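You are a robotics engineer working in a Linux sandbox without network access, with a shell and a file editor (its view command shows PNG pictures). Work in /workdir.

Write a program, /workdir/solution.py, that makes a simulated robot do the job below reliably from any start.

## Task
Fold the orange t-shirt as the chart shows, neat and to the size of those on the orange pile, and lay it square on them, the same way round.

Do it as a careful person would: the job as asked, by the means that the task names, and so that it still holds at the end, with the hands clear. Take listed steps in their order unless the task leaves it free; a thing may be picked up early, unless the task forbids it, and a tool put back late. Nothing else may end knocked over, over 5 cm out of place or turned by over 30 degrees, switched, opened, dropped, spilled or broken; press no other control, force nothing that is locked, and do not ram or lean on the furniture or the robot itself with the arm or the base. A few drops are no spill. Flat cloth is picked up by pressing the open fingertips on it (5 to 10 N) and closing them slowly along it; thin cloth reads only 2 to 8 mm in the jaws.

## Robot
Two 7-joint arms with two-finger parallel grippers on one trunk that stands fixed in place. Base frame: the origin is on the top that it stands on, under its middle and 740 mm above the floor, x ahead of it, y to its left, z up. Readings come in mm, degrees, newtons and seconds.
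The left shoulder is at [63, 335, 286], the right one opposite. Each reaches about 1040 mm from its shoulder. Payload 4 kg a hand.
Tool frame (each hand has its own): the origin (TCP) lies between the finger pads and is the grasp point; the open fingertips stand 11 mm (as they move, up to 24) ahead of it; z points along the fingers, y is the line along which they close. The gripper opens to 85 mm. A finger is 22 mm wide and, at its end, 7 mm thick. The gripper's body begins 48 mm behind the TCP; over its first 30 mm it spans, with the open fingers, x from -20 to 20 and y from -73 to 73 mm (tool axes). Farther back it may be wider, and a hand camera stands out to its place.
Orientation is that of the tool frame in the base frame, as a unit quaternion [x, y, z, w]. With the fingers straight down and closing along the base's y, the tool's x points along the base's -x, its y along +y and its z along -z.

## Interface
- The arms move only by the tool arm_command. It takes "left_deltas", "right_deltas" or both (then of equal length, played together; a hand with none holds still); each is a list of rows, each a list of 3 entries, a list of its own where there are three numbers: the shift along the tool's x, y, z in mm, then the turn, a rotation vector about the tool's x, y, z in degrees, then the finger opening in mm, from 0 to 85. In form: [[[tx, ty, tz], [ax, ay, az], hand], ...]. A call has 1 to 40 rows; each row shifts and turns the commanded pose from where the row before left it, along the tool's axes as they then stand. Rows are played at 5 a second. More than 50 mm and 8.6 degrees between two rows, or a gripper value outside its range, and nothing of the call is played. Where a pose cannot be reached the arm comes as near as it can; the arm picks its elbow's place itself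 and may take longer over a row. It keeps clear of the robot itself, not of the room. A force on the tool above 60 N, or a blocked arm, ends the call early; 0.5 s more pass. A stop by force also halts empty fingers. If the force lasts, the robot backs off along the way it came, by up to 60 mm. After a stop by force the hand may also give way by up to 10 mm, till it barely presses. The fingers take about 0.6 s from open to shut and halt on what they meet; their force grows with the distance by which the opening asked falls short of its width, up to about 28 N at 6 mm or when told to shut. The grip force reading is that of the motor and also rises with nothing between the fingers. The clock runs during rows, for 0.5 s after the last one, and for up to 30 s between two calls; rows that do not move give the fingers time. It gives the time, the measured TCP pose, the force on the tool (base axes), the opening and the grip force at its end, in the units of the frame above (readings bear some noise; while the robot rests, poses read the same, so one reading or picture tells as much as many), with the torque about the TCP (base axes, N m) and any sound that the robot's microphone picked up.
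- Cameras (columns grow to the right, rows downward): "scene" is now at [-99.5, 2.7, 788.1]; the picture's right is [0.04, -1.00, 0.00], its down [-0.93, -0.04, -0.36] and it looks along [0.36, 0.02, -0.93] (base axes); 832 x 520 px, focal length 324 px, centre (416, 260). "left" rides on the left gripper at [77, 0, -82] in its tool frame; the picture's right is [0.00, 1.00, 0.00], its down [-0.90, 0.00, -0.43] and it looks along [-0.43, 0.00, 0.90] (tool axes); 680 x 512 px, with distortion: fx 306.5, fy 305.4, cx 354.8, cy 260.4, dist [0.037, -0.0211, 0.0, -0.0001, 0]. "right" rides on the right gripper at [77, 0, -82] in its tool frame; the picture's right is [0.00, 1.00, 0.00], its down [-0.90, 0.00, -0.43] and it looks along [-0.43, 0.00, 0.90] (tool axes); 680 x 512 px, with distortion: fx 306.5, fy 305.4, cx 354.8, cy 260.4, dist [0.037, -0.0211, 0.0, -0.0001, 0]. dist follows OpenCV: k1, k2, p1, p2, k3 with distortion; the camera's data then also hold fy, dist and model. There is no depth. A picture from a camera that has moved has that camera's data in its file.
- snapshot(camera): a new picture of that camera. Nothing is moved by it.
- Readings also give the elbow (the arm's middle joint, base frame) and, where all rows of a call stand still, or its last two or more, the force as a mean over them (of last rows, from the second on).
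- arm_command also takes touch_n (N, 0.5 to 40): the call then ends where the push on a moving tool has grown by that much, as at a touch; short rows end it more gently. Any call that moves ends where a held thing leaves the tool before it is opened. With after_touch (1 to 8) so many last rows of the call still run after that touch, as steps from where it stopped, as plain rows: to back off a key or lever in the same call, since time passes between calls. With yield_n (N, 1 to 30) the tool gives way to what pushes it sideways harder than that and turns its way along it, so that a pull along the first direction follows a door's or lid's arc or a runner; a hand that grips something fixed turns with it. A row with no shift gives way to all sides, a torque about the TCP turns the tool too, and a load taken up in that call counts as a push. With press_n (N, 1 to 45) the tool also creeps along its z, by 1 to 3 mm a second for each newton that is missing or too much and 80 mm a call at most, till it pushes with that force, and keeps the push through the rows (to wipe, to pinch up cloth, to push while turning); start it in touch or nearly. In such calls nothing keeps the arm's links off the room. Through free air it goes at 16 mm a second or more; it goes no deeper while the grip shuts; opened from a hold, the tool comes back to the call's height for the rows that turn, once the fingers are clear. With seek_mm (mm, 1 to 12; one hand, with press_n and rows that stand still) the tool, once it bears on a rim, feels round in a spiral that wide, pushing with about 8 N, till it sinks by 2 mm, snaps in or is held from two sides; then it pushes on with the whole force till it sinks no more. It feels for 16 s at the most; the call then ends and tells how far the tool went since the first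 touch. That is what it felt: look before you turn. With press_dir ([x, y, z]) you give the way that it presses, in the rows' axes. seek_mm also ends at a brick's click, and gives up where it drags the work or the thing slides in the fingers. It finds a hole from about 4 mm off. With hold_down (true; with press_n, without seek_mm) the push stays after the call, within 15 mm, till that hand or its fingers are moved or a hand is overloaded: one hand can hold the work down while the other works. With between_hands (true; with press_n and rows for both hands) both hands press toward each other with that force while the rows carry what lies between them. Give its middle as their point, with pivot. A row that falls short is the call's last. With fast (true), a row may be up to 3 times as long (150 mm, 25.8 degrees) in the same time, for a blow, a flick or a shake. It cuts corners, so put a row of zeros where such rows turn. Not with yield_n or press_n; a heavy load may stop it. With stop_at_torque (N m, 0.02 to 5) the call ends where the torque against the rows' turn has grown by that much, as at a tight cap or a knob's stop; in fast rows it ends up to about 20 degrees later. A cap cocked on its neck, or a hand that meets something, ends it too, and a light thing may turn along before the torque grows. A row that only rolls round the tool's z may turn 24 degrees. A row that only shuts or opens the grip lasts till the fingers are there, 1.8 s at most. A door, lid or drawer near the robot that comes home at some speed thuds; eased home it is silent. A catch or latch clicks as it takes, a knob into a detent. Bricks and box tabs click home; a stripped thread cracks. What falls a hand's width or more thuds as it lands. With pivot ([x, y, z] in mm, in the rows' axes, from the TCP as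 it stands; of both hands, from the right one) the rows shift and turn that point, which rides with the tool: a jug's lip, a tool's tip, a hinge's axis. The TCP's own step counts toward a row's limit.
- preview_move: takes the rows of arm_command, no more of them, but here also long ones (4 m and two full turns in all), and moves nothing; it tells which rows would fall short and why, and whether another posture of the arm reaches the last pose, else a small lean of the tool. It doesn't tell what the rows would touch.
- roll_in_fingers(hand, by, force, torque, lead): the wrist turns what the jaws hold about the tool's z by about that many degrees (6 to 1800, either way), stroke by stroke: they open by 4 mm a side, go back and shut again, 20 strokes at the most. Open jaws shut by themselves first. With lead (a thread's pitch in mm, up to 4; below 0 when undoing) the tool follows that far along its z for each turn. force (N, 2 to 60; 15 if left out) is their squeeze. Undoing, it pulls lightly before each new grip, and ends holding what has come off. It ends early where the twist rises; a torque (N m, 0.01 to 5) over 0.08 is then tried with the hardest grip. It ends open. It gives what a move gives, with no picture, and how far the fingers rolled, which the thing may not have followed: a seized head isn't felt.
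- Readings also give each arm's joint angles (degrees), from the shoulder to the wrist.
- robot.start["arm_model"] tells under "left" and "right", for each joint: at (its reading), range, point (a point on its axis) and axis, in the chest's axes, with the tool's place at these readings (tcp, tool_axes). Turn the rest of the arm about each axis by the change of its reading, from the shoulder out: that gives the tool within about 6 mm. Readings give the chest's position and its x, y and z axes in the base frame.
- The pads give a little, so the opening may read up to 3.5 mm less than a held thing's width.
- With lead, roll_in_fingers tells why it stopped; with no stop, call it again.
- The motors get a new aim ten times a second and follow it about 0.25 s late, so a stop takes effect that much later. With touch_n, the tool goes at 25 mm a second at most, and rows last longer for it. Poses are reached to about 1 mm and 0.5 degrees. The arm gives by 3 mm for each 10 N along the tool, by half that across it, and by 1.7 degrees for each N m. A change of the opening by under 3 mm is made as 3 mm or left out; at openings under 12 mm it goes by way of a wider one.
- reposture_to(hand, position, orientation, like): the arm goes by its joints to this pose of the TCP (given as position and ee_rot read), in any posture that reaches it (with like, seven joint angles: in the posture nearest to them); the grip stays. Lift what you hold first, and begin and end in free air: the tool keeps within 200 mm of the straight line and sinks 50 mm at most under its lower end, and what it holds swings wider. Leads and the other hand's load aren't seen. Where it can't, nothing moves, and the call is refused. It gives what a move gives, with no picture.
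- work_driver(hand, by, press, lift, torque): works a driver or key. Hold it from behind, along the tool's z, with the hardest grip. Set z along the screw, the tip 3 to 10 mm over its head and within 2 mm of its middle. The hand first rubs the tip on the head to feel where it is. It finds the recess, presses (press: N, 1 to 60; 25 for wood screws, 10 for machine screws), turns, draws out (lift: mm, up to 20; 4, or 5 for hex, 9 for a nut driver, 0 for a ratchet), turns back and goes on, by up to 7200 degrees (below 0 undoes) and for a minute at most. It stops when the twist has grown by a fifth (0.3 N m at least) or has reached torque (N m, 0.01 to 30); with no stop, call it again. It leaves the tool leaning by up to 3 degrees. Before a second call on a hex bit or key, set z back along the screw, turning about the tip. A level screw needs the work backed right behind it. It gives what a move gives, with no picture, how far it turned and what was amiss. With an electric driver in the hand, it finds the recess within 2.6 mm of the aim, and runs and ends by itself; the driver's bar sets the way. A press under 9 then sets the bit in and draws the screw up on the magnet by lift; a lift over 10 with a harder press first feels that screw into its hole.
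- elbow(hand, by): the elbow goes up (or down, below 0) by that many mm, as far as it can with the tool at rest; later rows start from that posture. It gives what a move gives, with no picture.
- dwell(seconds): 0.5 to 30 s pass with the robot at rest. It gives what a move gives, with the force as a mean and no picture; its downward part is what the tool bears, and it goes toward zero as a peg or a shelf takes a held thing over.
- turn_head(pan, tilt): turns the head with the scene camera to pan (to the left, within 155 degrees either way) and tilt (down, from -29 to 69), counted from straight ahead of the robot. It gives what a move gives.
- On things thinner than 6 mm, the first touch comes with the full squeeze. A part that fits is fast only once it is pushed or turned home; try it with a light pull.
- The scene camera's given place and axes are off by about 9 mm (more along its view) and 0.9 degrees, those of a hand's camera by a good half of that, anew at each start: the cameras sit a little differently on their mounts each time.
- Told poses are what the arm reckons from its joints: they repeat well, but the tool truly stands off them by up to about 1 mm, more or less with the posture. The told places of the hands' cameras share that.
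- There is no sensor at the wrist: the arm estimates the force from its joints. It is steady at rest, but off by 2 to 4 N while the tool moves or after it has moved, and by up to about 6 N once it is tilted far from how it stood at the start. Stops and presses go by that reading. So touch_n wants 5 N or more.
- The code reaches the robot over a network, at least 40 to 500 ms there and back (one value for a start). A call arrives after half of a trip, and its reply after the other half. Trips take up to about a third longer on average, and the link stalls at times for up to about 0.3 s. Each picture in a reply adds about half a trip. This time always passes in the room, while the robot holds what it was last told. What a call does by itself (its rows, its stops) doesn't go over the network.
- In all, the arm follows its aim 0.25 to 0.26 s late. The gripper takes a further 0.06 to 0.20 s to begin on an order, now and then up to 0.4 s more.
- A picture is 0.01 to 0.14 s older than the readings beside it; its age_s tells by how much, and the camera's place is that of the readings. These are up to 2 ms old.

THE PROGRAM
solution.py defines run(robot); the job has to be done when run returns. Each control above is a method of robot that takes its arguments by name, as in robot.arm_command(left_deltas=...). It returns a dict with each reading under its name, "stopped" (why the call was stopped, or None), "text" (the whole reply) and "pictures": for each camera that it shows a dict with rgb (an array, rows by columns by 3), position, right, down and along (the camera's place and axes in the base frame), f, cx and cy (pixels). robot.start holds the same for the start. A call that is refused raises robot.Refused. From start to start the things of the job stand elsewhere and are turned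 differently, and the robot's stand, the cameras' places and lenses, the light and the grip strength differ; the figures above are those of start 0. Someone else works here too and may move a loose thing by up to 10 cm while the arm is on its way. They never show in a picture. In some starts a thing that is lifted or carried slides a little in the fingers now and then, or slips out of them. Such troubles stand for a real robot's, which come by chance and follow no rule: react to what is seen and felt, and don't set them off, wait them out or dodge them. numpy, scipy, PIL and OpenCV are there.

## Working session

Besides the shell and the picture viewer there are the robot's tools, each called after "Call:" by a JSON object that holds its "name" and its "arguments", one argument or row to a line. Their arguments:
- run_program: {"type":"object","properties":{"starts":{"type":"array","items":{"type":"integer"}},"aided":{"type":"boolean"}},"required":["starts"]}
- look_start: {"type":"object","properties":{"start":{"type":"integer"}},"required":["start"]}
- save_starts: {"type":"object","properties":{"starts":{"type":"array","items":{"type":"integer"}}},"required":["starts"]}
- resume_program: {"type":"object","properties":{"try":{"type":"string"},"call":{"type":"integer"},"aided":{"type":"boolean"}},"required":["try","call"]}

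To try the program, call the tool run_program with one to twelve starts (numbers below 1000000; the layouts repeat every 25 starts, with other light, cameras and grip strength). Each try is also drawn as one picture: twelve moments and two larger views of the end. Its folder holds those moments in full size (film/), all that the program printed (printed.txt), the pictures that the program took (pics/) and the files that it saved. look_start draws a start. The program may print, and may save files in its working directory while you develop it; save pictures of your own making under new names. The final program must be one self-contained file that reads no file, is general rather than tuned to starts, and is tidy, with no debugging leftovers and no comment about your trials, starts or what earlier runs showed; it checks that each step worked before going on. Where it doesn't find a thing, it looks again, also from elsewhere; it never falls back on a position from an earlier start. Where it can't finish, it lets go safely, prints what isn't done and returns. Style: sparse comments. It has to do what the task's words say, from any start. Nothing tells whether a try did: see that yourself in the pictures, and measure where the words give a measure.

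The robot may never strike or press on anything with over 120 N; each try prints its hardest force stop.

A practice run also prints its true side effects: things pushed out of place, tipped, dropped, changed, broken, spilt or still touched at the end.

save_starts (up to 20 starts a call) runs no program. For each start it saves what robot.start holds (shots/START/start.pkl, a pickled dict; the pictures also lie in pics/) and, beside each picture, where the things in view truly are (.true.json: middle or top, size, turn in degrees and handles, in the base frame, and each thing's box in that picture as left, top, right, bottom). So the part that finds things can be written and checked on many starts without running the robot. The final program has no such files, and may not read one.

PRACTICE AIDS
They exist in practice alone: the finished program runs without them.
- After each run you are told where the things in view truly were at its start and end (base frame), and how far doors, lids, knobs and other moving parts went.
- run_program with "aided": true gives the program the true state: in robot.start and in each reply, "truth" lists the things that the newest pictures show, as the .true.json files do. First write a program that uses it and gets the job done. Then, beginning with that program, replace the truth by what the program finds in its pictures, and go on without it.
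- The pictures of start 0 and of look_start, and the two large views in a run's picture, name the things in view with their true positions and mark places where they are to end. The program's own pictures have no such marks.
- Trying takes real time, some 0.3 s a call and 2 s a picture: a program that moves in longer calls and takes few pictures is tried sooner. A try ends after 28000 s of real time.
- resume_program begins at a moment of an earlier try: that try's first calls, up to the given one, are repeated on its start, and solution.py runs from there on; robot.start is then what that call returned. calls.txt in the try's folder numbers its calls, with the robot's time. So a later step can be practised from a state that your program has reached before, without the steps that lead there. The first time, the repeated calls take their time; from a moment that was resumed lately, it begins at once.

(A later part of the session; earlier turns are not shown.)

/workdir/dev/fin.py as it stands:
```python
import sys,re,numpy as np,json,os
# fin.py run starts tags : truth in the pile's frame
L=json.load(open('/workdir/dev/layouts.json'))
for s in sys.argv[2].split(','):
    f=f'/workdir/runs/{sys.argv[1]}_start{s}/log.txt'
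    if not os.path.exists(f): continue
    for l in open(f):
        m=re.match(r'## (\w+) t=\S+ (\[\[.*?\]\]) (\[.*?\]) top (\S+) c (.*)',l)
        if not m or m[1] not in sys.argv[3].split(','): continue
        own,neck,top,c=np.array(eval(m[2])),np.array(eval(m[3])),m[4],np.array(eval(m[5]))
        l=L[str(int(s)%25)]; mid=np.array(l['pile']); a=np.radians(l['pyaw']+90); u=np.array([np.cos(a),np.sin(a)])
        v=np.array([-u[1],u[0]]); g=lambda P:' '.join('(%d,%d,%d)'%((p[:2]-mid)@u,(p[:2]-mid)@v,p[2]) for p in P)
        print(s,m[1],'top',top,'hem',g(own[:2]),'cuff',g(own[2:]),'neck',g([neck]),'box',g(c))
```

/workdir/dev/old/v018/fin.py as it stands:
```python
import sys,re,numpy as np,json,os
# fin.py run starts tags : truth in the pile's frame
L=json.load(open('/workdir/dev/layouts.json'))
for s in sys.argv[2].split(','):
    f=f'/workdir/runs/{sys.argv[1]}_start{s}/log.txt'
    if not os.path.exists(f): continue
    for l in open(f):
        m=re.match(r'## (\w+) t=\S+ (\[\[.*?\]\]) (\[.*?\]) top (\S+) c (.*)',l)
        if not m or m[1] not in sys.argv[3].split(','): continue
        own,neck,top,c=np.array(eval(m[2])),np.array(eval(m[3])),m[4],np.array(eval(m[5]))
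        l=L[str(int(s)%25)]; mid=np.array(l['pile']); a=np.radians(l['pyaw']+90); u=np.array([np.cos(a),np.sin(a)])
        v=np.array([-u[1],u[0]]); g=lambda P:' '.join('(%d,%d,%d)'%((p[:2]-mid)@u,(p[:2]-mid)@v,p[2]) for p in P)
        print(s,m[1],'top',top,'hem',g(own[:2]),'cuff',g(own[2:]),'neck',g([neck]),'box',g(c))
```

```bash
cd /workdir; cat dev/plan.py; cat dev/devlog.py
```

```text
# ---------------------------------------------------------------- the moves

POSTS, POST_RADII = vec((60, 330), (60, -330), (0, 0)), vec(52, 52, 44)
# The fingers' opening at an edge, and how far inside that edge the cloth is then held.
BITE, GATHER = 36., 25.
DRAG_POINTS = vec(50, 385)


def edge_grips(frame, points, inward, z):
    """One finger comes down beyond the cloth's edge and one on it."""
    closing = frame.degrees + inward
    return [Grip(raised(p + (GATHER - BITE / 2) * way(closing), z), closing, 10.) for p in frame.world(points)]


def scooping(frame, pins, inward, bite, lean, track, onward):
    z = 2 + (bite / 2 + 7) * np.sin(np.radians(lean))
    return Move([Grip(raised(p, z), frame.degrees + inward, 10.) for p in frame.world(pins)], bite, track, onward, lean)


def spots(grips):
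    return np.array([grip.point[:2] for grip in grips])


def swing(start, goal, v, z):
    """Keys that take cloth, hanging from the points v of a frame, round the trunk to another frame."""
    turn, keys = wrap(goal.degrees - start.degrees), []
    for share in np.linspace(0, 1, 5):
        x, y = start.origin + share * (goal.origin - start.origin)
        room = (abs(v).max() + 145) ** 2 - (y - POSTS[:, 1]) ** 2
        if share < 1:
            x = max([x, *(POSTS[room > 0, 0] + np.sqrt(room[room > 0]))])
        keys.append(Key(raised(Frame((x, y), start.degrees + share * turn).at(0., v), z), share * turn))
    return keys


def spreading(hem, place):
    """Lifts the shirt by its hem till it hangs free, and lays it down from the collar on."""
    start = Frame(hem.corners.mean(0), angle(hem.corners[1] - hem.corners[0]) - 90)
    grips = [Grip(raised(p, 4.), start.degrees + 90, 12.) for p in hem.corners + 24 * hem.inward]
    v = vec(-168, 168)
    track = [Key(raised(spots(grips), 200.), 0.), *swing(start, Frame(place.at(465), place.degrees), v, 490.)]
    track += [Key(raised(place.at(u, v), z), track[-1].turn) for u, z in ((440, 430), (345, 325), (175, 160), (17, 14))]
    return Move(grips, 40., track)


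def side_fold(frame, points, side, crease):
    """Takes a point of the side near the hem and one of the sleeve over a crease that far from the middle."""
    grips = edge_grips(frame, points, -90 * side, 4.)
    across = frame.at(points[:, 0], side * (2 * crease + vec(*VAR['k'])) - points[:, 1]) - spots(grips)
    arc = ((.125, .275, 0), (.5, .425, 0), (.85, .25, 13), (1, 0, 20))
    track = [Key(raised(spots(grips) + k * across, rise * norm(across) + z), 0.) for k, rise, z in arc]
    return Move(grips, BITE, track, -side * frame.v)


def dragging(frame, points, side, goal):
    """Draws the shirt to another place by two points of the crease on that side."""
    grips = edge_grips(frame, points, -90 * side, 7.)
    ends = goal.world(points - vec(0, side * GATHER))
    track = [Key(raised(spots(grips), 14.), 0.), Key(raised(ends, 14.), wrap(goal.degrees - frame.degrees))]
    return Move(grips, BITE, track, side * goal.v)


def hem_fold(frame, points, pull, shoulders):
    """Raises the hem so high that the shirt slides back by pull, and lays it just short of the shoulders."""
    lean, gather = VAR['hs']
    v, top = points[:, 1], 220 - gather + 1.05 * (pull - 75)
    track = [Key(raised(frame.at(u, v), z), 0.) for u, z in ((gather - 15, 30), (0, top / 2), (20, top))]
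    track += [Key(raised(shoulders.at(u + VAR['hem'] - gather, v - v.mean()), z), wrap(shoulders.degrees - frame.degrees))
              for u, z in ((-180, 200), (-87, 158), (-20, 80), (0, VAR['hz']))]
    return scooping(frame, points + vec(gather, 0), 0, gather + 8., lean, track, shoulders.u)


def transfer(frame, pins, bite, pile, top):
    """Lifts the folded shirt by two points of its collar end and lays it on the pile with the other face up."""
    u, v = pins.T
    track = [Key(raised(frame.at(u - back, v), z), 0.) for back, z in ((42, 100), (105, 190))]
    v = v * VAR['taut']
    track += swing(Frame(frame.at(u.mean() - 150), frame.degrees),
                   Frame(pile.at(u.mean() - VAR['lay'][0][0] - 5), pile.degrees + 180), v, top + 245)
    track += [Key(raised(pile.at(u - back, -v), top + z), track[-1].turn) for back, z in VAR['lay']]
    return scooping(frame, pins, 180, bite, VAR['ts'], track, pile.u)


# ---------------------------------------------------------------- where to fold

# The side that is folded first, the shirt's frames for the three folds, and how far the hem's fold pulls it.
Plan = namedtuple("Plan", "side first second third pull")


def apart(a, b):
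    return norm(a.origin - b.origin) > 1


class Table:
    """Maps of the distance from the front edge, the trunk, what the trunk hides, and all that is taken."""
    STEP, REACH = 5., 1300.

    def __init__(self, edge, on_table, pile, clutter, eye):
        self.grid = lattice(*[np.arange(-self.REACH, self.REACH + 1, self.STEP)] * 2)
        local, known = edge.local(self.grid), edge.local(on_table)
        self.inside = local[..., 0]
        self.trunk = (norm(self.grid[..., None, :] - POSTS) - POST_RADII).min(-1)
        shadows = []
        for post in POSTS[:2]:
            u, v = np.moveaxis(Frame(post, angle(post - eye[:2])).local(self.grid), -1, 0)
            shadows.append(np.hypot(u.clip(None, 0), v) - (52 + .23 * u).clip(52, 110))
        self.seen = np.min([*shadows, np.hypot((self.grid[..., 0] - 70).clip(0), self.grid[..., 1]) - 38], axis=0)
        self.free = np.min([
            self.trunk, *shadows, known[:, 0].max() + 90 - local[..., 0],
            known[:, 1].max() + 55 - local[..., 1], local[..., 1] - known[:, 1].min() + 55,
            (abs(pile.frame.local(self.grid)) - vec(pile.length, pile.width) / 2).max(-1) - 24,
            *(norm(self.grid - point) - 130 for point in clutter)], axis=0)

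    def read(self, field, points):
        i = np.rint((points + self.REACH) / self.STEP).astype(int).clip(0, len(field) - 1)
        return field[i[..., 0], i[..., 1]]

    def plans(self, crease):
        """Promising plans with their costs, best first."""
        centres = self.grid[::2, ::2][((self.free > 85) & (self.inside > 90) & (self.trunk < 450))[::2, ::2]]
        frames = [Frame(-LENGTH / 2 * way(degrees), degrees) for degrees in np.arange(0, 360, 4)]

        def lack(field, wanted, points):
            return np.array([((wanted - self.read(field, centres[:, None] + f.world(points))).clip(0) ** 2).sum(-1)
                             for f in frames])

        def cramped(points):
            hidden = lack(self.seen, 15, np.r_[points, vec((LENGTH, 55), (LENGTH - 15, 0), (LENGTH, -55))])
            return .3 * lack(self.trunk, 65, points) + .003 * lack(self.trunk, 170, points) + .3 * hidden

        def overlap(outline):
            depth = depth_in(outline, lattice(*[np.arange(-400, 601, 10)] * 2))
            posts = np.array([f.local(POSTS - centres[:, None]) for f in frames])
            depth = ndimage.map_coordinates(depth, np.moveaxis(posts / 10 + 40, -1, 0), order=1, cval=-99)
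            return 3 * ((POST_RADII + depth).clip(0) ** 2).sum(-1) + .5 * lack(self.free, 2, along(outline, 55.))

        flat, found = overlap(OUTLINE), []
        for side in (1, -1):
            near, far = (vec((20, HALF_WIDTH), SLEEVE) * vec(1, s) for s in (side, -side))
            fold = vec((50, crease), (385, crease), (0, 80)) * vec(1, side)
            first = flat + lack(self.inside, 20, near) + lack(self.inside, 110, vec((0, 0), (LENGTH, 0)))
            first += .02 * lack(self.inside, HALF_WIDTH, vec((0, 0), (LENGTH, 0))) + cramped(near)
            second = overlap(np.c_[OUTLINE[:, 0], side * np.minimum(side * OUTLINE[:, 1], crease)])
            second += lack(self.inside, 12, np.r_[fold, far + vec((-10, 0), (-15, 37 * side))])
            second += .1 * lack(self.inside, 14, far) + cramped(np.r_[far, fold])
            held = np.array([centres[:, None] + f.world(fold[:2]) for f in frames])
            for i in np.argsort(second.min(1))[:50]:
                j = (second[i] + .2 * first[i].clip(0, 500)).argmin()
                far = (norm(held - held[i, j]) ** 2).sum(-1)
                total = first + .003 * far + 80 * (far > 0) + .03 * norm(np.diff(held - held[i, j], axis=-2))[..., 0] ** 2
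                k, m = np.unravel_index(total.argmin(), total.shape)
                pair = [Frame(frames[a].origin + centres[b], frames[a].degrees) for a, b in ((k, m), (i, j))]
                found.append((second[i, j] + total[k, m], side, *pair))
        distinct = []
        for plan in sorted(found, key=lambda plan: plan[0]):
            if all(plan[1] != other[1] or abs(wrap(plan[3].degrees - other[3].degrees)) > 7 for other in distinct):
                distinct.append(plan)
        return distinct[:10]

    def roomier(self, side, frame, crease):
        """A place farther from the trunk to which the strip can be drawn by the crease on that side."""
        rim = along(vec((0, crease), (LENGTH, crease), (LENGTH, -crease), (0, -crease)), 40.)
        wishes = (1, self.inside, 30), (1, self.free, 5), (.3, self.seen, 15), (.002, self.trunk, 200)

        def cost(place):
            return sum(k * ((least - self.read(field, place.world(rim))).clip(0) ** 2).sum() for k, field, least in wishes)

        ends = [frame.at(vec(0, LENGTH), side * vec(a, b)) for a, b in product(range(20, 141, 15), repeat=2) if abs(a - b) < 80]
        return min((Frame(hem, angle(neck - hem)) for hem, neck in ends), key=cost)


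def rehearsal(plan, hem, pile, top):
    """All the moves of a plan as they are expected, the hardest first."""
    side, first, second, third, pull = plan
    crease, shoulders = pile.width / 2, Frame(third.at(SHOULDER_LINE - pull), third.degrees)
    points, v = vec((20, HALF_WIDTH), SLEEVE), vec(-1, 1) * (crease - 20)
    yield transfer(Frame(shoulders.at(-107), shoulders.degrees), np.c_[[66, 66], v], 50., pile.frame, top)
    yield hem_fold(third, np.c_[0 * v, v], pull, shoulders)
    yield spreading(hem, first)
    for start, goal, s in ((first, second, side), (second, third, -side)):
        yield side_fold(start, points * vec(1, s), s, crease)
        if apart(start, goal):
            yield dragging(start, np.c_[DRAG_POINTS, [s * crease] * 2], s, goal)


def best_plan(table, arms, hem, pile, top):
    """Rehearses whichever plan looks best so far, roughly at first, until one stays best to its end."""
    known, queue, crease = {}, [], pile.width / 2 + 3

    def effort(move, rough):
        key = rough, spots(move.grips).tobytes(), move.track[-1].points.tobytes()
        if key not in known:
            known[key] = (arms.holds(move._replace(track=move.track[::-2]), 1)[0] if rough else arms.choose(move))[0]
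        return known[key]

    def efforts(plan):
        moves = list(rehearsal(plan, hem, pile, top))
        yield from (effort(move, True) for move in moves)
        yield from (max(effort(move, False) - effort(move, True) - 100, 0) for move in moves[:3:2])

    for cost, side, first, second in table.plans(crease):
        for (third, extra), pull in product(((second, 0), (table.roomier(-side, second, crease), 100)), (75., 120., 165.)):
            plan = Plan(side, first, second, third, pull)
            heappush(queue, (cost + extra + .3 * pull, len(queue), plan, efforts(plan)))
    while queue:
        cost, rank, plan, rest = heappop(queue)
        more = next(rest, None)
        if more is None:
            log('plan', plan.side, *[I(np.r_[f.at(240), f.degrees]) for f in plan[1:4]], plan.pull, rank, I(cost), 'BEST')  # DEV
            return plan
        heappush(queue, (cost + .3 * more, rank, plan, rest))
    raise Failed("there is no room to fold the shirt")


import time as _time
_T0=_time.time()
def log(*a):
    with open('log.txt','a') as f: print(*a,file=f)
def I(x): return str(np.round(np.asarray(x,float)).astype(int).tolist()).replace(' ','')
def log_move(arms,paths):
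    l=arms.reply; o=f"t={l['time']:.1f} r={_time.time()-_T0:.0f} {l['stopped'] or ''}"; bad=False
    for h in paths:
        e=arms.pose[h]-paths[h][-1]; bad|=norm(e[:3])>9 or norm(e[3:])>5
        o+=f" | {h[0]} {I(arms.pose[h])} e{norm(e[:3]):.0f}/{norm(e[3:]):.0f} F{I(l[h+'_ft_force'])} w{l[h+'_gripper_width']}"
    log(o)
    odd=[x for x in l['text'].split('\n') if x and not x.startswith(('left_','right_','chest','head','time','left j','right j'))]
    if l['stopped'] or bad or any('reach' in x or 'sound' in x for x in odd): log('   !!',I(l['left_joint angles']),I(l['right_joint angles']),I(arms.both()),odd)
def what(j,n_obst):
    nb=len(HAND_BALLS); nc=len(TRUNK)+n_obst; m=6+(nb+2)*nc+10+nb-1
    if j>=2*m: return f'pair {divmod(j-2*m,len(ARM_RADII))}'
    k=j%m
    return 'LR'[j//m]+' '+(['near','far','bend','roll','axis','behind'][k] if k<6 else f'ball/cap {divmod(k-6,nc)}' if k<6+(nb+2)*nc else 'post' if k<16+(nb+2)*nc else 'low')
def log_plan(rows,obst):
    s=strain(rows,obst)
    if s.max()>7:
        i,j=map(int,np.unravel_index(s.argmax(),s.shape))
        log(f'   plan strain {s.max():.0f} row {i+1}/{len(rows)} {what(j,len(obst))} at',I(rows[i]))
def truth(reply,name='orange t-shirt'):
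    for x in reply.get('truth') or []:
        if x['name']==name: return x
def log_truth(tag,reply):
    x=truth(reply)
    if x: log('##',tag,"t=0",np.int32(x['own_corners']).tolist(),np.int32(x['neck']).tolist(),'top',x['top_z'],'c',np.int32(x['corners']).tolist())
def log_view(tag,view,frame=None,z=4.,marks=()):
    if frame is None: g=lattice(np.arange(600,-120,-1.5),np.arange(400,-440,-1.5)); px=lambda p:((400-p[1])/1.5,(600-p[0])/1.5)
    else: g=frame.world(lattice(np.arange(170,-170,-1.),np.arange(170,-170,-1.))); px=lambda p:(170-frame.local(p)[1],170-frame.local(p)[0])
    im=np.ascontiguousarray(view.sample(view.rgb,g,z)[...,::-1])
    for p in marks: cv2.circle(im,tuple(int(round(x)) for x in px(p)),2,(255,255,0),-1)
    cv2.imwrite(f'o_{tag}.png',im)
def log_survey(job,scene,piles,hems,exact,clutter):
    p=job.pile; log('survey hand',job.hand,np.round(job.errors[job.hand],1).tolist(),np.round([job.errors[h] for h in HANDS if h!=job.hand][0],1).tolist(),'scene',np.round(job.errors['scene'],1).tolist(),'top %.1f'%job.top,'pile',I(p.frame.origin),round(p.frame.degrees,1),I([p.length,p.width]),I(p.frame.local(p.mark)),'edge',I(job.edge.origin@job.edge.u),round(job.edge.degrees,1),'clutter',I(clutter),len(job.arms.obstacles))
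    x=truth(job.robot.start)
    if x: log('   hem err',I(exact-np.array(x['own_corners'])[:2,:2]))
    x=truth(job.robot.start,'folded orange t-shirt')
    if x: T=Frame(x['centre'],x['yaw']+90); log('   pile err',I(T.local(p.frame.origin)),round(wrap(p.frame.degrees-T.degrees),1))
    log_view('start',scene,marks=list(exact)+list(clutter)+list(job.pile_corners(0.)))
    for i,(v,_) in enumerate(piles): log_view(f'pile{i}',View(v.picture,job.errors[job.hand]),p.frame,job.top-8,job.pile_corners(0.))
def peek(job,tag):
    if not truth(job.robot.start): return
    job.look('left')
    if not truth(job.last): job.look('right')
    log_truth(tag,job.last)
def log_hang(job):
    for c in ('scene',job.hand): cv2.imwrite(f'o_hang_{c[0] if c=="scene" else "h"}.png',job.look(c).rgb[...,::-1])
def log_side(job):
    h=job.hand; p=job.pile.frame.origin; yaw=heading(h,p)+180+100; yaw+=wrap(job.pile.frame.degrees-yaw+45)%90-45
    job.arms.travel({**job.parked(),h:np.r_[p-150*way(yaw),130,yaw,0,0]},{h:85.},ROUGHLY) if norm(p-150*way(yaw)-SHOULDER[h][:2])>200 else None
    cv2.imwrite('o_side.png',job.look(h).rgb[...,::-1])
def log_votes(v):
    if v.shape[1]<100: return
    im=np.stack([127+127*v[0],127+127*v[-1],255*((v.max(0)>0)&(v.min(0)>=0))],-1); cv2.imwrite('o_votes.png',np.uint8(im[::-1,::-1]))
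VAR=__VAR__
PER=__PER__
```

```bash
cd /workdir; cat dev/grid.py; python3 dev/grid.py 019 0,2,4,8,9,11 flat,drag,half,strip,moved 0.55 1 "(40,440,60,500)"; python3 dev/fin.py 019 0,2,4,6,9,14,16,23 end
```

```text
import sys,cv2,numpy as np,os
# grid.py run starts(comma) tags(comma) scale [rows per start group]
run=sys.argv[1]; starts=sys.argv[2].split(','); tags=sys.argv[3].split(','); sc=float(sys.argv[4]); per=int(sys.argv[5]) if len(sys.argv)>5 else 1
crop=eval(sys.argv[6]) if len(sys.argv)>6 else (60,400,100,500)
H,W=crop[1]-crop[0],crop[3]-crop[2]; ims=[]
for s in starts:
    for t in tags:
        f=f'/workdir/runs/{run}_start{s}/o_{t}.png'; a=np.zeros((H,W,3),np.uint8)
        if os.path.exists(f):
            b=cv2.imread(f)
            if b.shape[:2]==(480,560): a=b[crop[0]:crop[1],crop[2]:crop[3]]
            else: k=min(H/b.shape[0],W/b.shape[1]); b=cv2.resize(b,None,fx=k,fy=k,interpolation=cv2.INTER_AREA)[:H,:W]; a[:b.shape[0],:b.shape[1]]=b
            m=a[...,2].astype(int)-a[...,1]>30
            if m.sum()>500: a=np.clip(a*(185/np.percentile(a[...,2][m],70)),0,255).astype(np.uint8)
        a=cv2.resize(a,None,fx=sc,fy=sc,interpolation=cv2.INTER_AREA if sc<1 else cv2.INTER_CUBIC); cv2.putText(a,f'{s}:{t}',(3,14),0,.5,(0,255,255),1); ims.append(a)
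n=len(tags)*per
while len(ims)%n: ims.append(ims[0]*0)
cv2.imwrite('/workdir/pics/t.png',np.vstack([np.hstack(ims[i:i+n]) for i in range(0,len(ims),n)]))
0 end top 87.0 hem (75,78,58) (92,-76,57) cuff (5,-72,51) (-47,58,48) neck (81,5,52) box (-123,-114,47) (99,-118,43) (99,109,54) (-124,120,37)
2 end top 76.0 hem (108,72,52) (112,-60,59) cuff (-1,49,57) (-23,9,46) neck (103,5,48) box (-109,-107,60) (116,-108,41) (119,111,50) (-109,116,44)
4 end top 79.0 hem (113,88,52) (130,-77,41) cuff (7,41,51) (-19,21,50) neck (112,9,49) box (-94,-109,63) (126,-106,35) (112,122,33) (-98,116,54)
6 end top 74.0 hem (134,58,49) (120,-68,51) cuff (47,-69,50) (20,69,52) neck (128,-21,49) box (117,-108,32) (138,102,26) (-73,133,38) (-105,-87,60)
9 end top 78.0 hem (104,72,51) (101,-59,58) cuff (-17,-32,51) (-5,71,46) neck (93,10,59) box (105,-113,45) (110,110,47) (-109,121,24) (-113,-111,56)
14 end top 74.0 hem (91,96,51) (105,-95,49) cuff (0,-37,46) (-13,33,54) neck (104,2,49) box (-111,-113,51) (97,-121,37) (95,124,41) (-114,120,43)
16 end top 75.0 hem (133,63,52) (111,-78,53) cuff (22,-41,47) (5,82,50) neck (82,23,47) box (120,-103,43) (126,110,49) (-105,132,43) (-121,-89,52)
23 end top 79.0 hem (107,40,57) (108,-53,60) cuff (-7,49,51) (-12,-14,51) neck (91,-20,47) box (-106,-109,53) (115,-107,38) (111,99,45) (-114,87,64)
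```

View /workdir/pics/t.png

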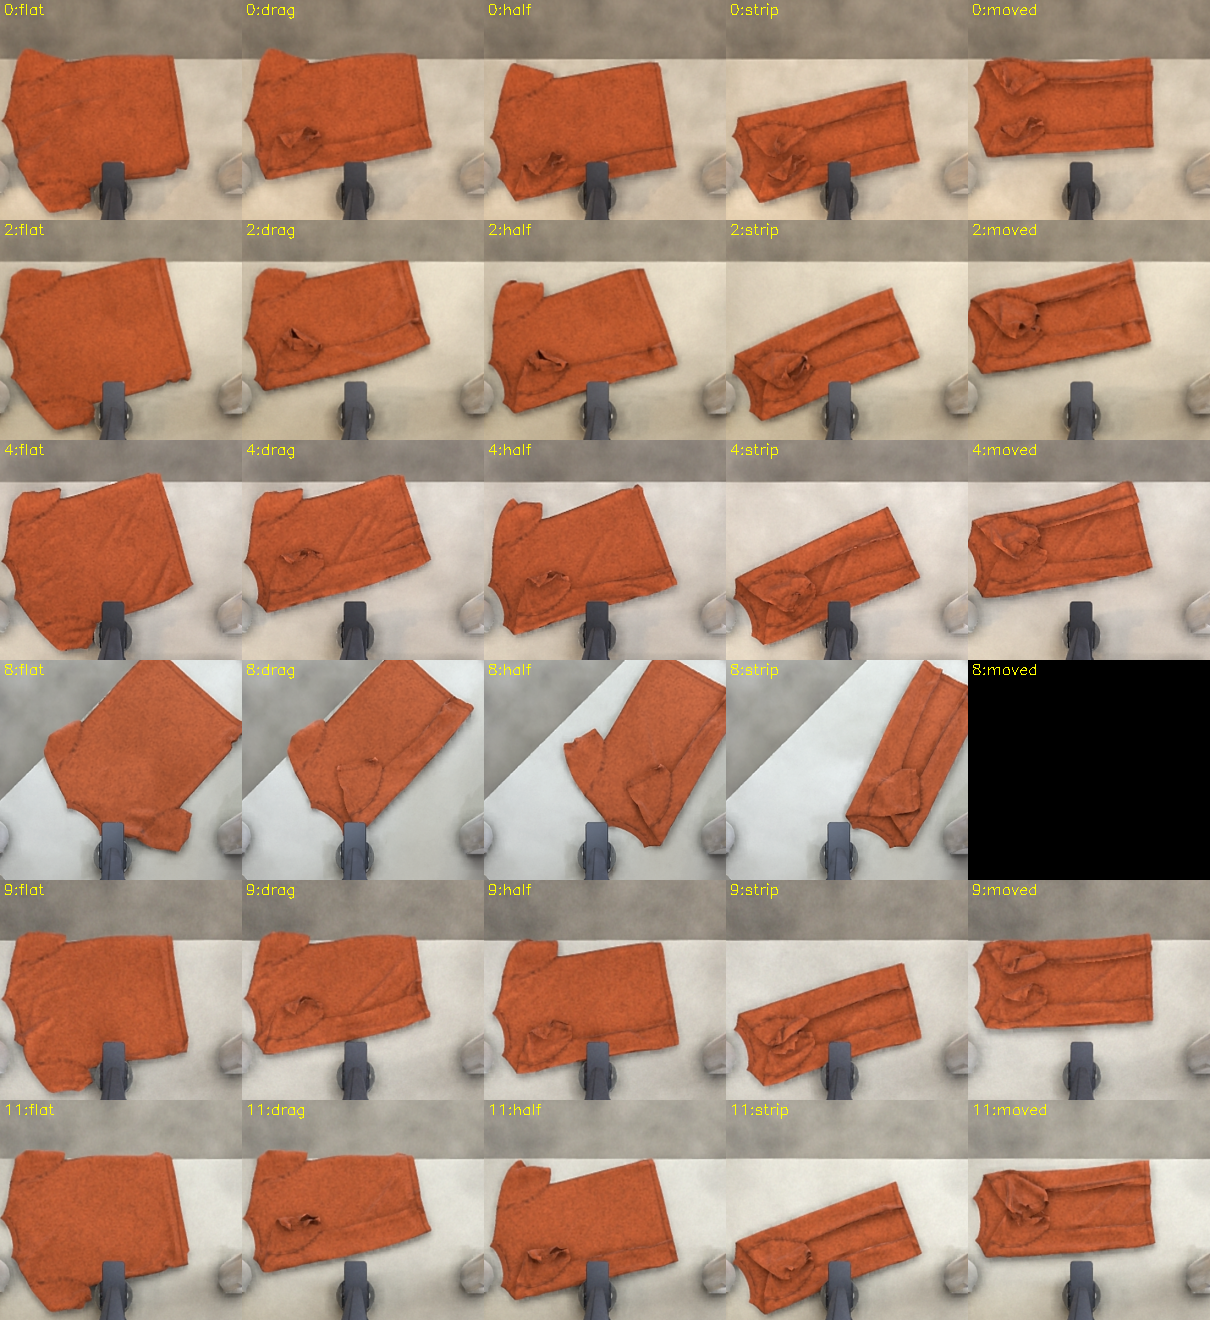

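```bash
cd /workdir; python3 dev/grid.py 019 0,2,4,6,9,11,14,16,20,23 pack1,end,side 0.9 2 "(0,300,0,300)"; cp pics/t.png pics/a.png; python3 dev/grid.py 019 3,6,14,16,20,23 flat,drag,half,strip,moved 0.55 1 "(40,440,60,500)"
```

```text
(no output)
```

View /workdir/pics/a.png

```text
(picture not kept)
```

View /workdir/pics/t.png

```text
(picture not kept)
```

```bash
cd /workdir; cat dev/motion.py; cat dev/exp.py dev/mkexp.sh
```

```text
"""Folds the loose orange t-shirt as the chart shows and lays it on the orange pile."""
from collections import namedtuple
from contextlib import suppress
from heapq import heappop, heappush
from itertools import product

import cv2
import numpy as np
from scipy import ndimage
from scipy.optimize import least_squares
from scipy.sparse.csgraph import dijkstra
from scipy.spatial.transform import Rotation


class Failed(Exception):
    """A step did not work."""


# ---------------------------------------------------------------- geometry (mm, degrees)

def vec(*a):
    return np.array(a, float)


def norm(v):
    return np.linalg.norm(v, axis=-1)


def unit(v):
    return np.asarray(v, float) / np.maximum(norm(v), 1e-9)[..., None]


def way(degrees):
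    return np.stack([np.cos(np.radians(degrees)), np.sin(np.radians(degrees))], -1)


def angle(v):
    return np.degrees(np.arctan2(v[..., 1], v[..., 0]))


def wrap(degrees):
    return (degrees + 180) % 360 - 180


def left_of(v):
    return vec(-v[1], v[0])


def raised(points, z):
    points = np.asarray(points, float)[..., :2]
    return np.concatenate([points, np.broadcast_to(z, points.shape[:-1])[..., None]], -1)


def lattice(first, second):
    return np.stack(np.meshgrid(first, second, indexing="ij"), -1).astype(float)


class Frame:
    """On the table: u runs toward a shirt's collar, v to the left of that."""

    def __init__(self, origin, degrees):
        self.origin, self.degrees = np.array(origin[:2], float), float(degrees)
        self.u = way(self.degrees)
        self.v = left_of(self.u)

    def at(self, u, v=0.):
        return self.origin + np.multiply.outer(u, self.u) + np.multiply.outer(v, self.v)

    def world(self, points):
        return self.at(*np.moveaxis(np.asarray(points, float), -1, 0))

    def local(self, points):
        d = np.asarray(points)[..., :2] - self.origin
        return np.stack([d @ self.u, d @ self.v], -1)


# ---------------------------------------------------------------- arm model
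# A hand pose is [x, y, z of the fingertips, yaw, lean x, lean y]. At zero lean the fingers point
# down; they close across the yaw's direction, and the camera stands out on the opposite side.

HANDS = ("left", "right")
SHOULDER = {"left": vec(60, 330, 286), "right": vec(60, -330, 286)}
UPPER_ARM, FOREARM, WRIST_TO_TIP, TCP_TO_TIP = 421., 314., 333., 23.
# Spheres (x, y, z from the fingertips, radius) in tool axes; the last one is the wrist.
HAND_BALLS = np.array([
    [0, 0, -22, 24], [0, 30, -68, 30], [0, -30, -68, 30], [0, 0, -108, 45], [77, 0, -113, 32],
    [0, 0, -165, 45], [52, 24, -198, 33], [52, -24, -198, 33], [0, 0, -255, 46], [0, 0, -333, 54]], float)
ARM_RADII, ELBOW = np.r_[HAND_BALLS[:, 3], 46, 46, 50, 62, 62, 62, 64], 13
# Capsules (end, end, radius): the arms' columns and shoulders, then the camera post.
TRUNK = [((60, y, low), (60, y, 290), r) for y in (330, -330) for low, r in ((0, 55), (270, 64))]
TRUNK += [((0, 0, 0), (0, 0, 25), 50), ((0, 0, 85), (45, 0, 85), 27),
          ((0, 0, 100), (-140, 0, 740), 24), ((-120, 0, 780), (-120, 0, 800), 80)]
LEANS = lattice(*[np.arange(-80, 81, 10)] * 2).reshape(-1, 2)
LEANS = LEANS[norm(LEANS) < 84]


def tool_axes(pose):
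    flat = pose.reshape(-1, 6)
    lean = Rotation.from_rotvec(np.radians(np.c_[flat[:, 5], -flat[:, 4], 0 * flat[:, 4]]))
    c, s = way(flat[:, 3]).T
    upright = np.stack([-c, -s, 0 * c, -s, c, 0 * c, 0 * c, 0 * c, 0 * c - 1], -1).reshape(-1, 3, 3)
    return (lean.as_matrix() @ upright).reshape(pose.shape[:-1] + (3, 3))


def wrist_of(pose):
    return pose[..., :3] - WRIST_TO_TIP * tool_axes(pose)[..., 2]


def heading(hand, point):
    inward = -30 if hand == "left" else 30
    return wrap(angle(point[..., :2] - SHOULDER[hand][:2]) - inward) + inward


def arm_shape(hand, pose):
    """Spheres along the arm with its elbow up, and by how much it oversteps its joint ranges."""
    axes = tool_axes(pose)
    balls = pose[..., None, :3] + HAND_BALLS[:, :3] @ np.swapaxes(axes, -1, -2)
    wrist, shoulder = balls[..., -1, :], SHOULDER[hand]
    reach = wrist - shoulder
    span, ahead = norm(reach), unit(reach)
    up = unit(vec(0, 0, 1) - ahead * ahead[..., 2:])
    held = span.clip(150, 734)[..., None]
    along = (held ** 2 + UPPER_ARM ** 2 - FOREARM ** 2) / (2 * held)
    elbow = shoulder + along * ahead + np.sqrt((UPPER_ARM ** 2 - along ** 2).clip(0)) * up
    forearm = unit(wrist - elbow)
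    bend = np.degrees(np.arccos((forearm * axes[..., 2]).sum(-1).clip(-1, 1)))
    hinge = np.cross(forearm, axes[..., 2]) + .3 * np.cross(up, ahead)
    roll = pose[..., 3] - heading(hand, wrist) - 180
    roll += wrap(angle((hinge[..., None] * axes[..., [1, 0]]).sum(-2) * vec(-1, 1)) - roll)
    # An arm that reaches past the other one's column has to pass in front of it.
    tip_past, wrist_past = (-np.sign(shoulder[1]) * p[..., 1] - 330 for p in (pose, wrist))
    share = (tip_past / (tip_past - wrist_past).clip(1)).clip(0, 1)
    behind = (150 - pose[..., 0] - share * (wrist[..., 0] - pose[..., 0])) * (tip_past / 40).clip(0, 1)
    over = np.stack([3 * (254 - span), span - 712, 3 * (bend - 106), 1.5 * (abs(roll) - 155),
                     130 - norm(reach[..., :2]), behind], -1)
    links = [wrist + (elbow - wrist) * k for k in (.25, .5, .75, 1)]
    links += [elbow + (shoulder - elbow) * k for k in (.22, .44, .66)]
    return np.concatenate([balls, np.stack(links, -2)], -2), over


def capsule_gap(balls, radii, capsules):
    a, b = (np.array([c[i] for c in capsules], float) for i in (0, 1))
    d = balls[..., None, :] - a
    k = ((d * (b - a)).sum(-1) / ((b - a) ** 2).sum(-1)).clip(0, 1)
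    gap = norm(d - k[..., None] * (b - a)) - radii[:, None] - [c[2] for c in capsules]
    return gap.reshape(balls.shape[:-2] + (-1,))


def arm_strain(hand, pose, obstacles, spare=0.):
    balls, over = arm_shape(hand, pose)
    n = len(HAND_BALLS) + 2
    near = 14 + spare - np.concatenate([capsule_gap(balls[..., :n, :], ARM_RADII[:n], TRUNK + obstacles),
                                        capsule_gap(balls[..., n:, :], ARM_RADII[n:] + 14, TRUNK[-2:])], -1)
    low = 8 + ARM_RADII[3:n] - balls[..., 3:n, 2]
    return balls, np.concatenate([over + spare * vec(2, 1, 1, 2, 0, 0), near, low], -1).clip(0)


def pair_strain(a, b, spare=0.):
    square = (a * a).sum(-1)[..., None] + (b * b).sum(-1)[..., None, :] - 2 * a @ np.swapaxes(b, -1, -2)
    gap = np.sqrt(square.clip(0)) - ARM_RADII[:, None] - ARM_RADII
    return (20 + spare - gap).clip(0).reshape(gap.shape[:-2] + (-1,))


def strain(poses, obstacles, spare=0.):
    a, left = arm_strain("left", poses[..., :6], obstacles, spare)
    b, right = arm_strain("right", poses[..., 6:], obstacles, spare)
    return np.concatenate([left, right, pair_strain(a, b, spare)], -1)


import re as _re
def restore(robot, run):
    job = Job(robot)
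    text = open(f'/workdir/runs/{run}/log.txt').read()
    m = _re.search(r'survey hand (\w+) (\[.*?\]) scene (\[.*?\]) top (\S+) pile (\S+) (\S+) (\S+) (\S+) edge (\S+) (\S+)', text)
    job.hand = m[1]; job.errors[m[1]] = np.array(eval(m[2])); job.errors['scene'] = np.array(eval(m[3])); job.top = float(m[4])
    f = Frame(eval(m[5]), float(m[6])); job.pile = Folded(f, *eval(m[7]), f.world(eval(m[8])))
    job.edge = Frame(float(m[9]) * way(float(m[10])), float(m[10]))
    m = _re.search(r'\npack (\S+) (\S+)', text); job.frame = Frame(eval(m[1]), float(m[2]))
    return job

def peek(job, tag):
    for h in HANDS:
        cv2.imwrite(f'p_{tag}_{h[0]}.png', job.look(h).rgb[..., ::-1])

def run(robot):
    X = __X__
    VAR.update(X); log('VAR', VAR)
    job = restore(robot, X['run']); arms = job.arms
    view = job.look(job.hand)
    view.blank(np.r_[job.pile_corners(0., 14.), job.pile_corners(job.top, 14.)])
    loop = min(view.outlines(12., 25000.), key=lambda o: norm(o.mean(0) - job.frame.origin))
    box = fit_box(loop, job.frame.degrees)
    points = box.frame.local(loop)
    v = vec(*[border(points, 1, side, 20, 90)(85) for side in (-1, 1)])
    points = np.c_[[border(points, 0, 1, at - 12, at + 12)(at) for at in v - vec(-22, 22)], v]
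    log('pack', I(box.frame.origin), I(box.frame.degrees), I([box.length, box.width]), I(points))
    log_view('pack', view, box.frame, 12., box.frame.world(points))
    move, onward = transfer(box.frame, points, job.pile.frame, job.top), way(job.pile.frame.degrees + VAR['dir'] * vec(1, -1))
    tilt = X['tilt']; s = np.sin(np.radians(tilt))
    bite = move.bite
    start = [g._replace(tilt=tilt, point=raised(g.point[:2] - X['asym'] * bite / 2 * way(g.closing), 2 + (bite / 2 + 7) * s)) for g in move.grips]
    poses = arms.choose(start, move.track)
    log('take', {h: I(p) for h, p in poses.items()})
    arms.hover(poses, move.bite)
    arms.follow({h: [(p + vec(0, 0, 1, 0, 0, 0), FIXED)] for h, p in poses.items()}, 25.)
    if X.get('peek'): peek(job, '0down')
    closing = vec(*X['steps'])
    arms.send({h: arms.pose[h] + np.outer(1 - closing, np.r_[X['asym'] * bite / 2 * way(g.closing), -X['sink'], 0, 0, 0]) for h, g in zip(poses, start)},
              {h: bite * closing for h in poses}, press_n=X['press'])
    peek(job, '1close')
    arms.holding = arms.grasp({h: arms.pose[h] for h in poses}, move.grips)
    arms.carry(move.track[:1], 30.)
    peek(job, '8lift'); log_truth('lift', job.last)
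    if X.get('stop') or truth(job.last)['neck'][2] < 15: return
    arms.carry(move.track[1:-4], 30.)
    log_hang(job)
    arms.carry(move.track[-4:], 22., lean=-VAR['lean'] * onward, hold=LAYING)
    peek(job, '9laid')
    arms.let_go(VAR['sweep'] * onward)
    job.inspect()
#!/bin/bash
cd /workdir; python3 dev/build.py; python3 - "$1" "${2:-exp}" <<'P'
import sys
s=open('/workdir/dev/'+sys.argv[2]+'.py').read().replace('__X__','dict('+sys.argv[1]+')')
open('/workdir/solution.py','a').write(s)
P
python3 -m py_compile solution.py
```

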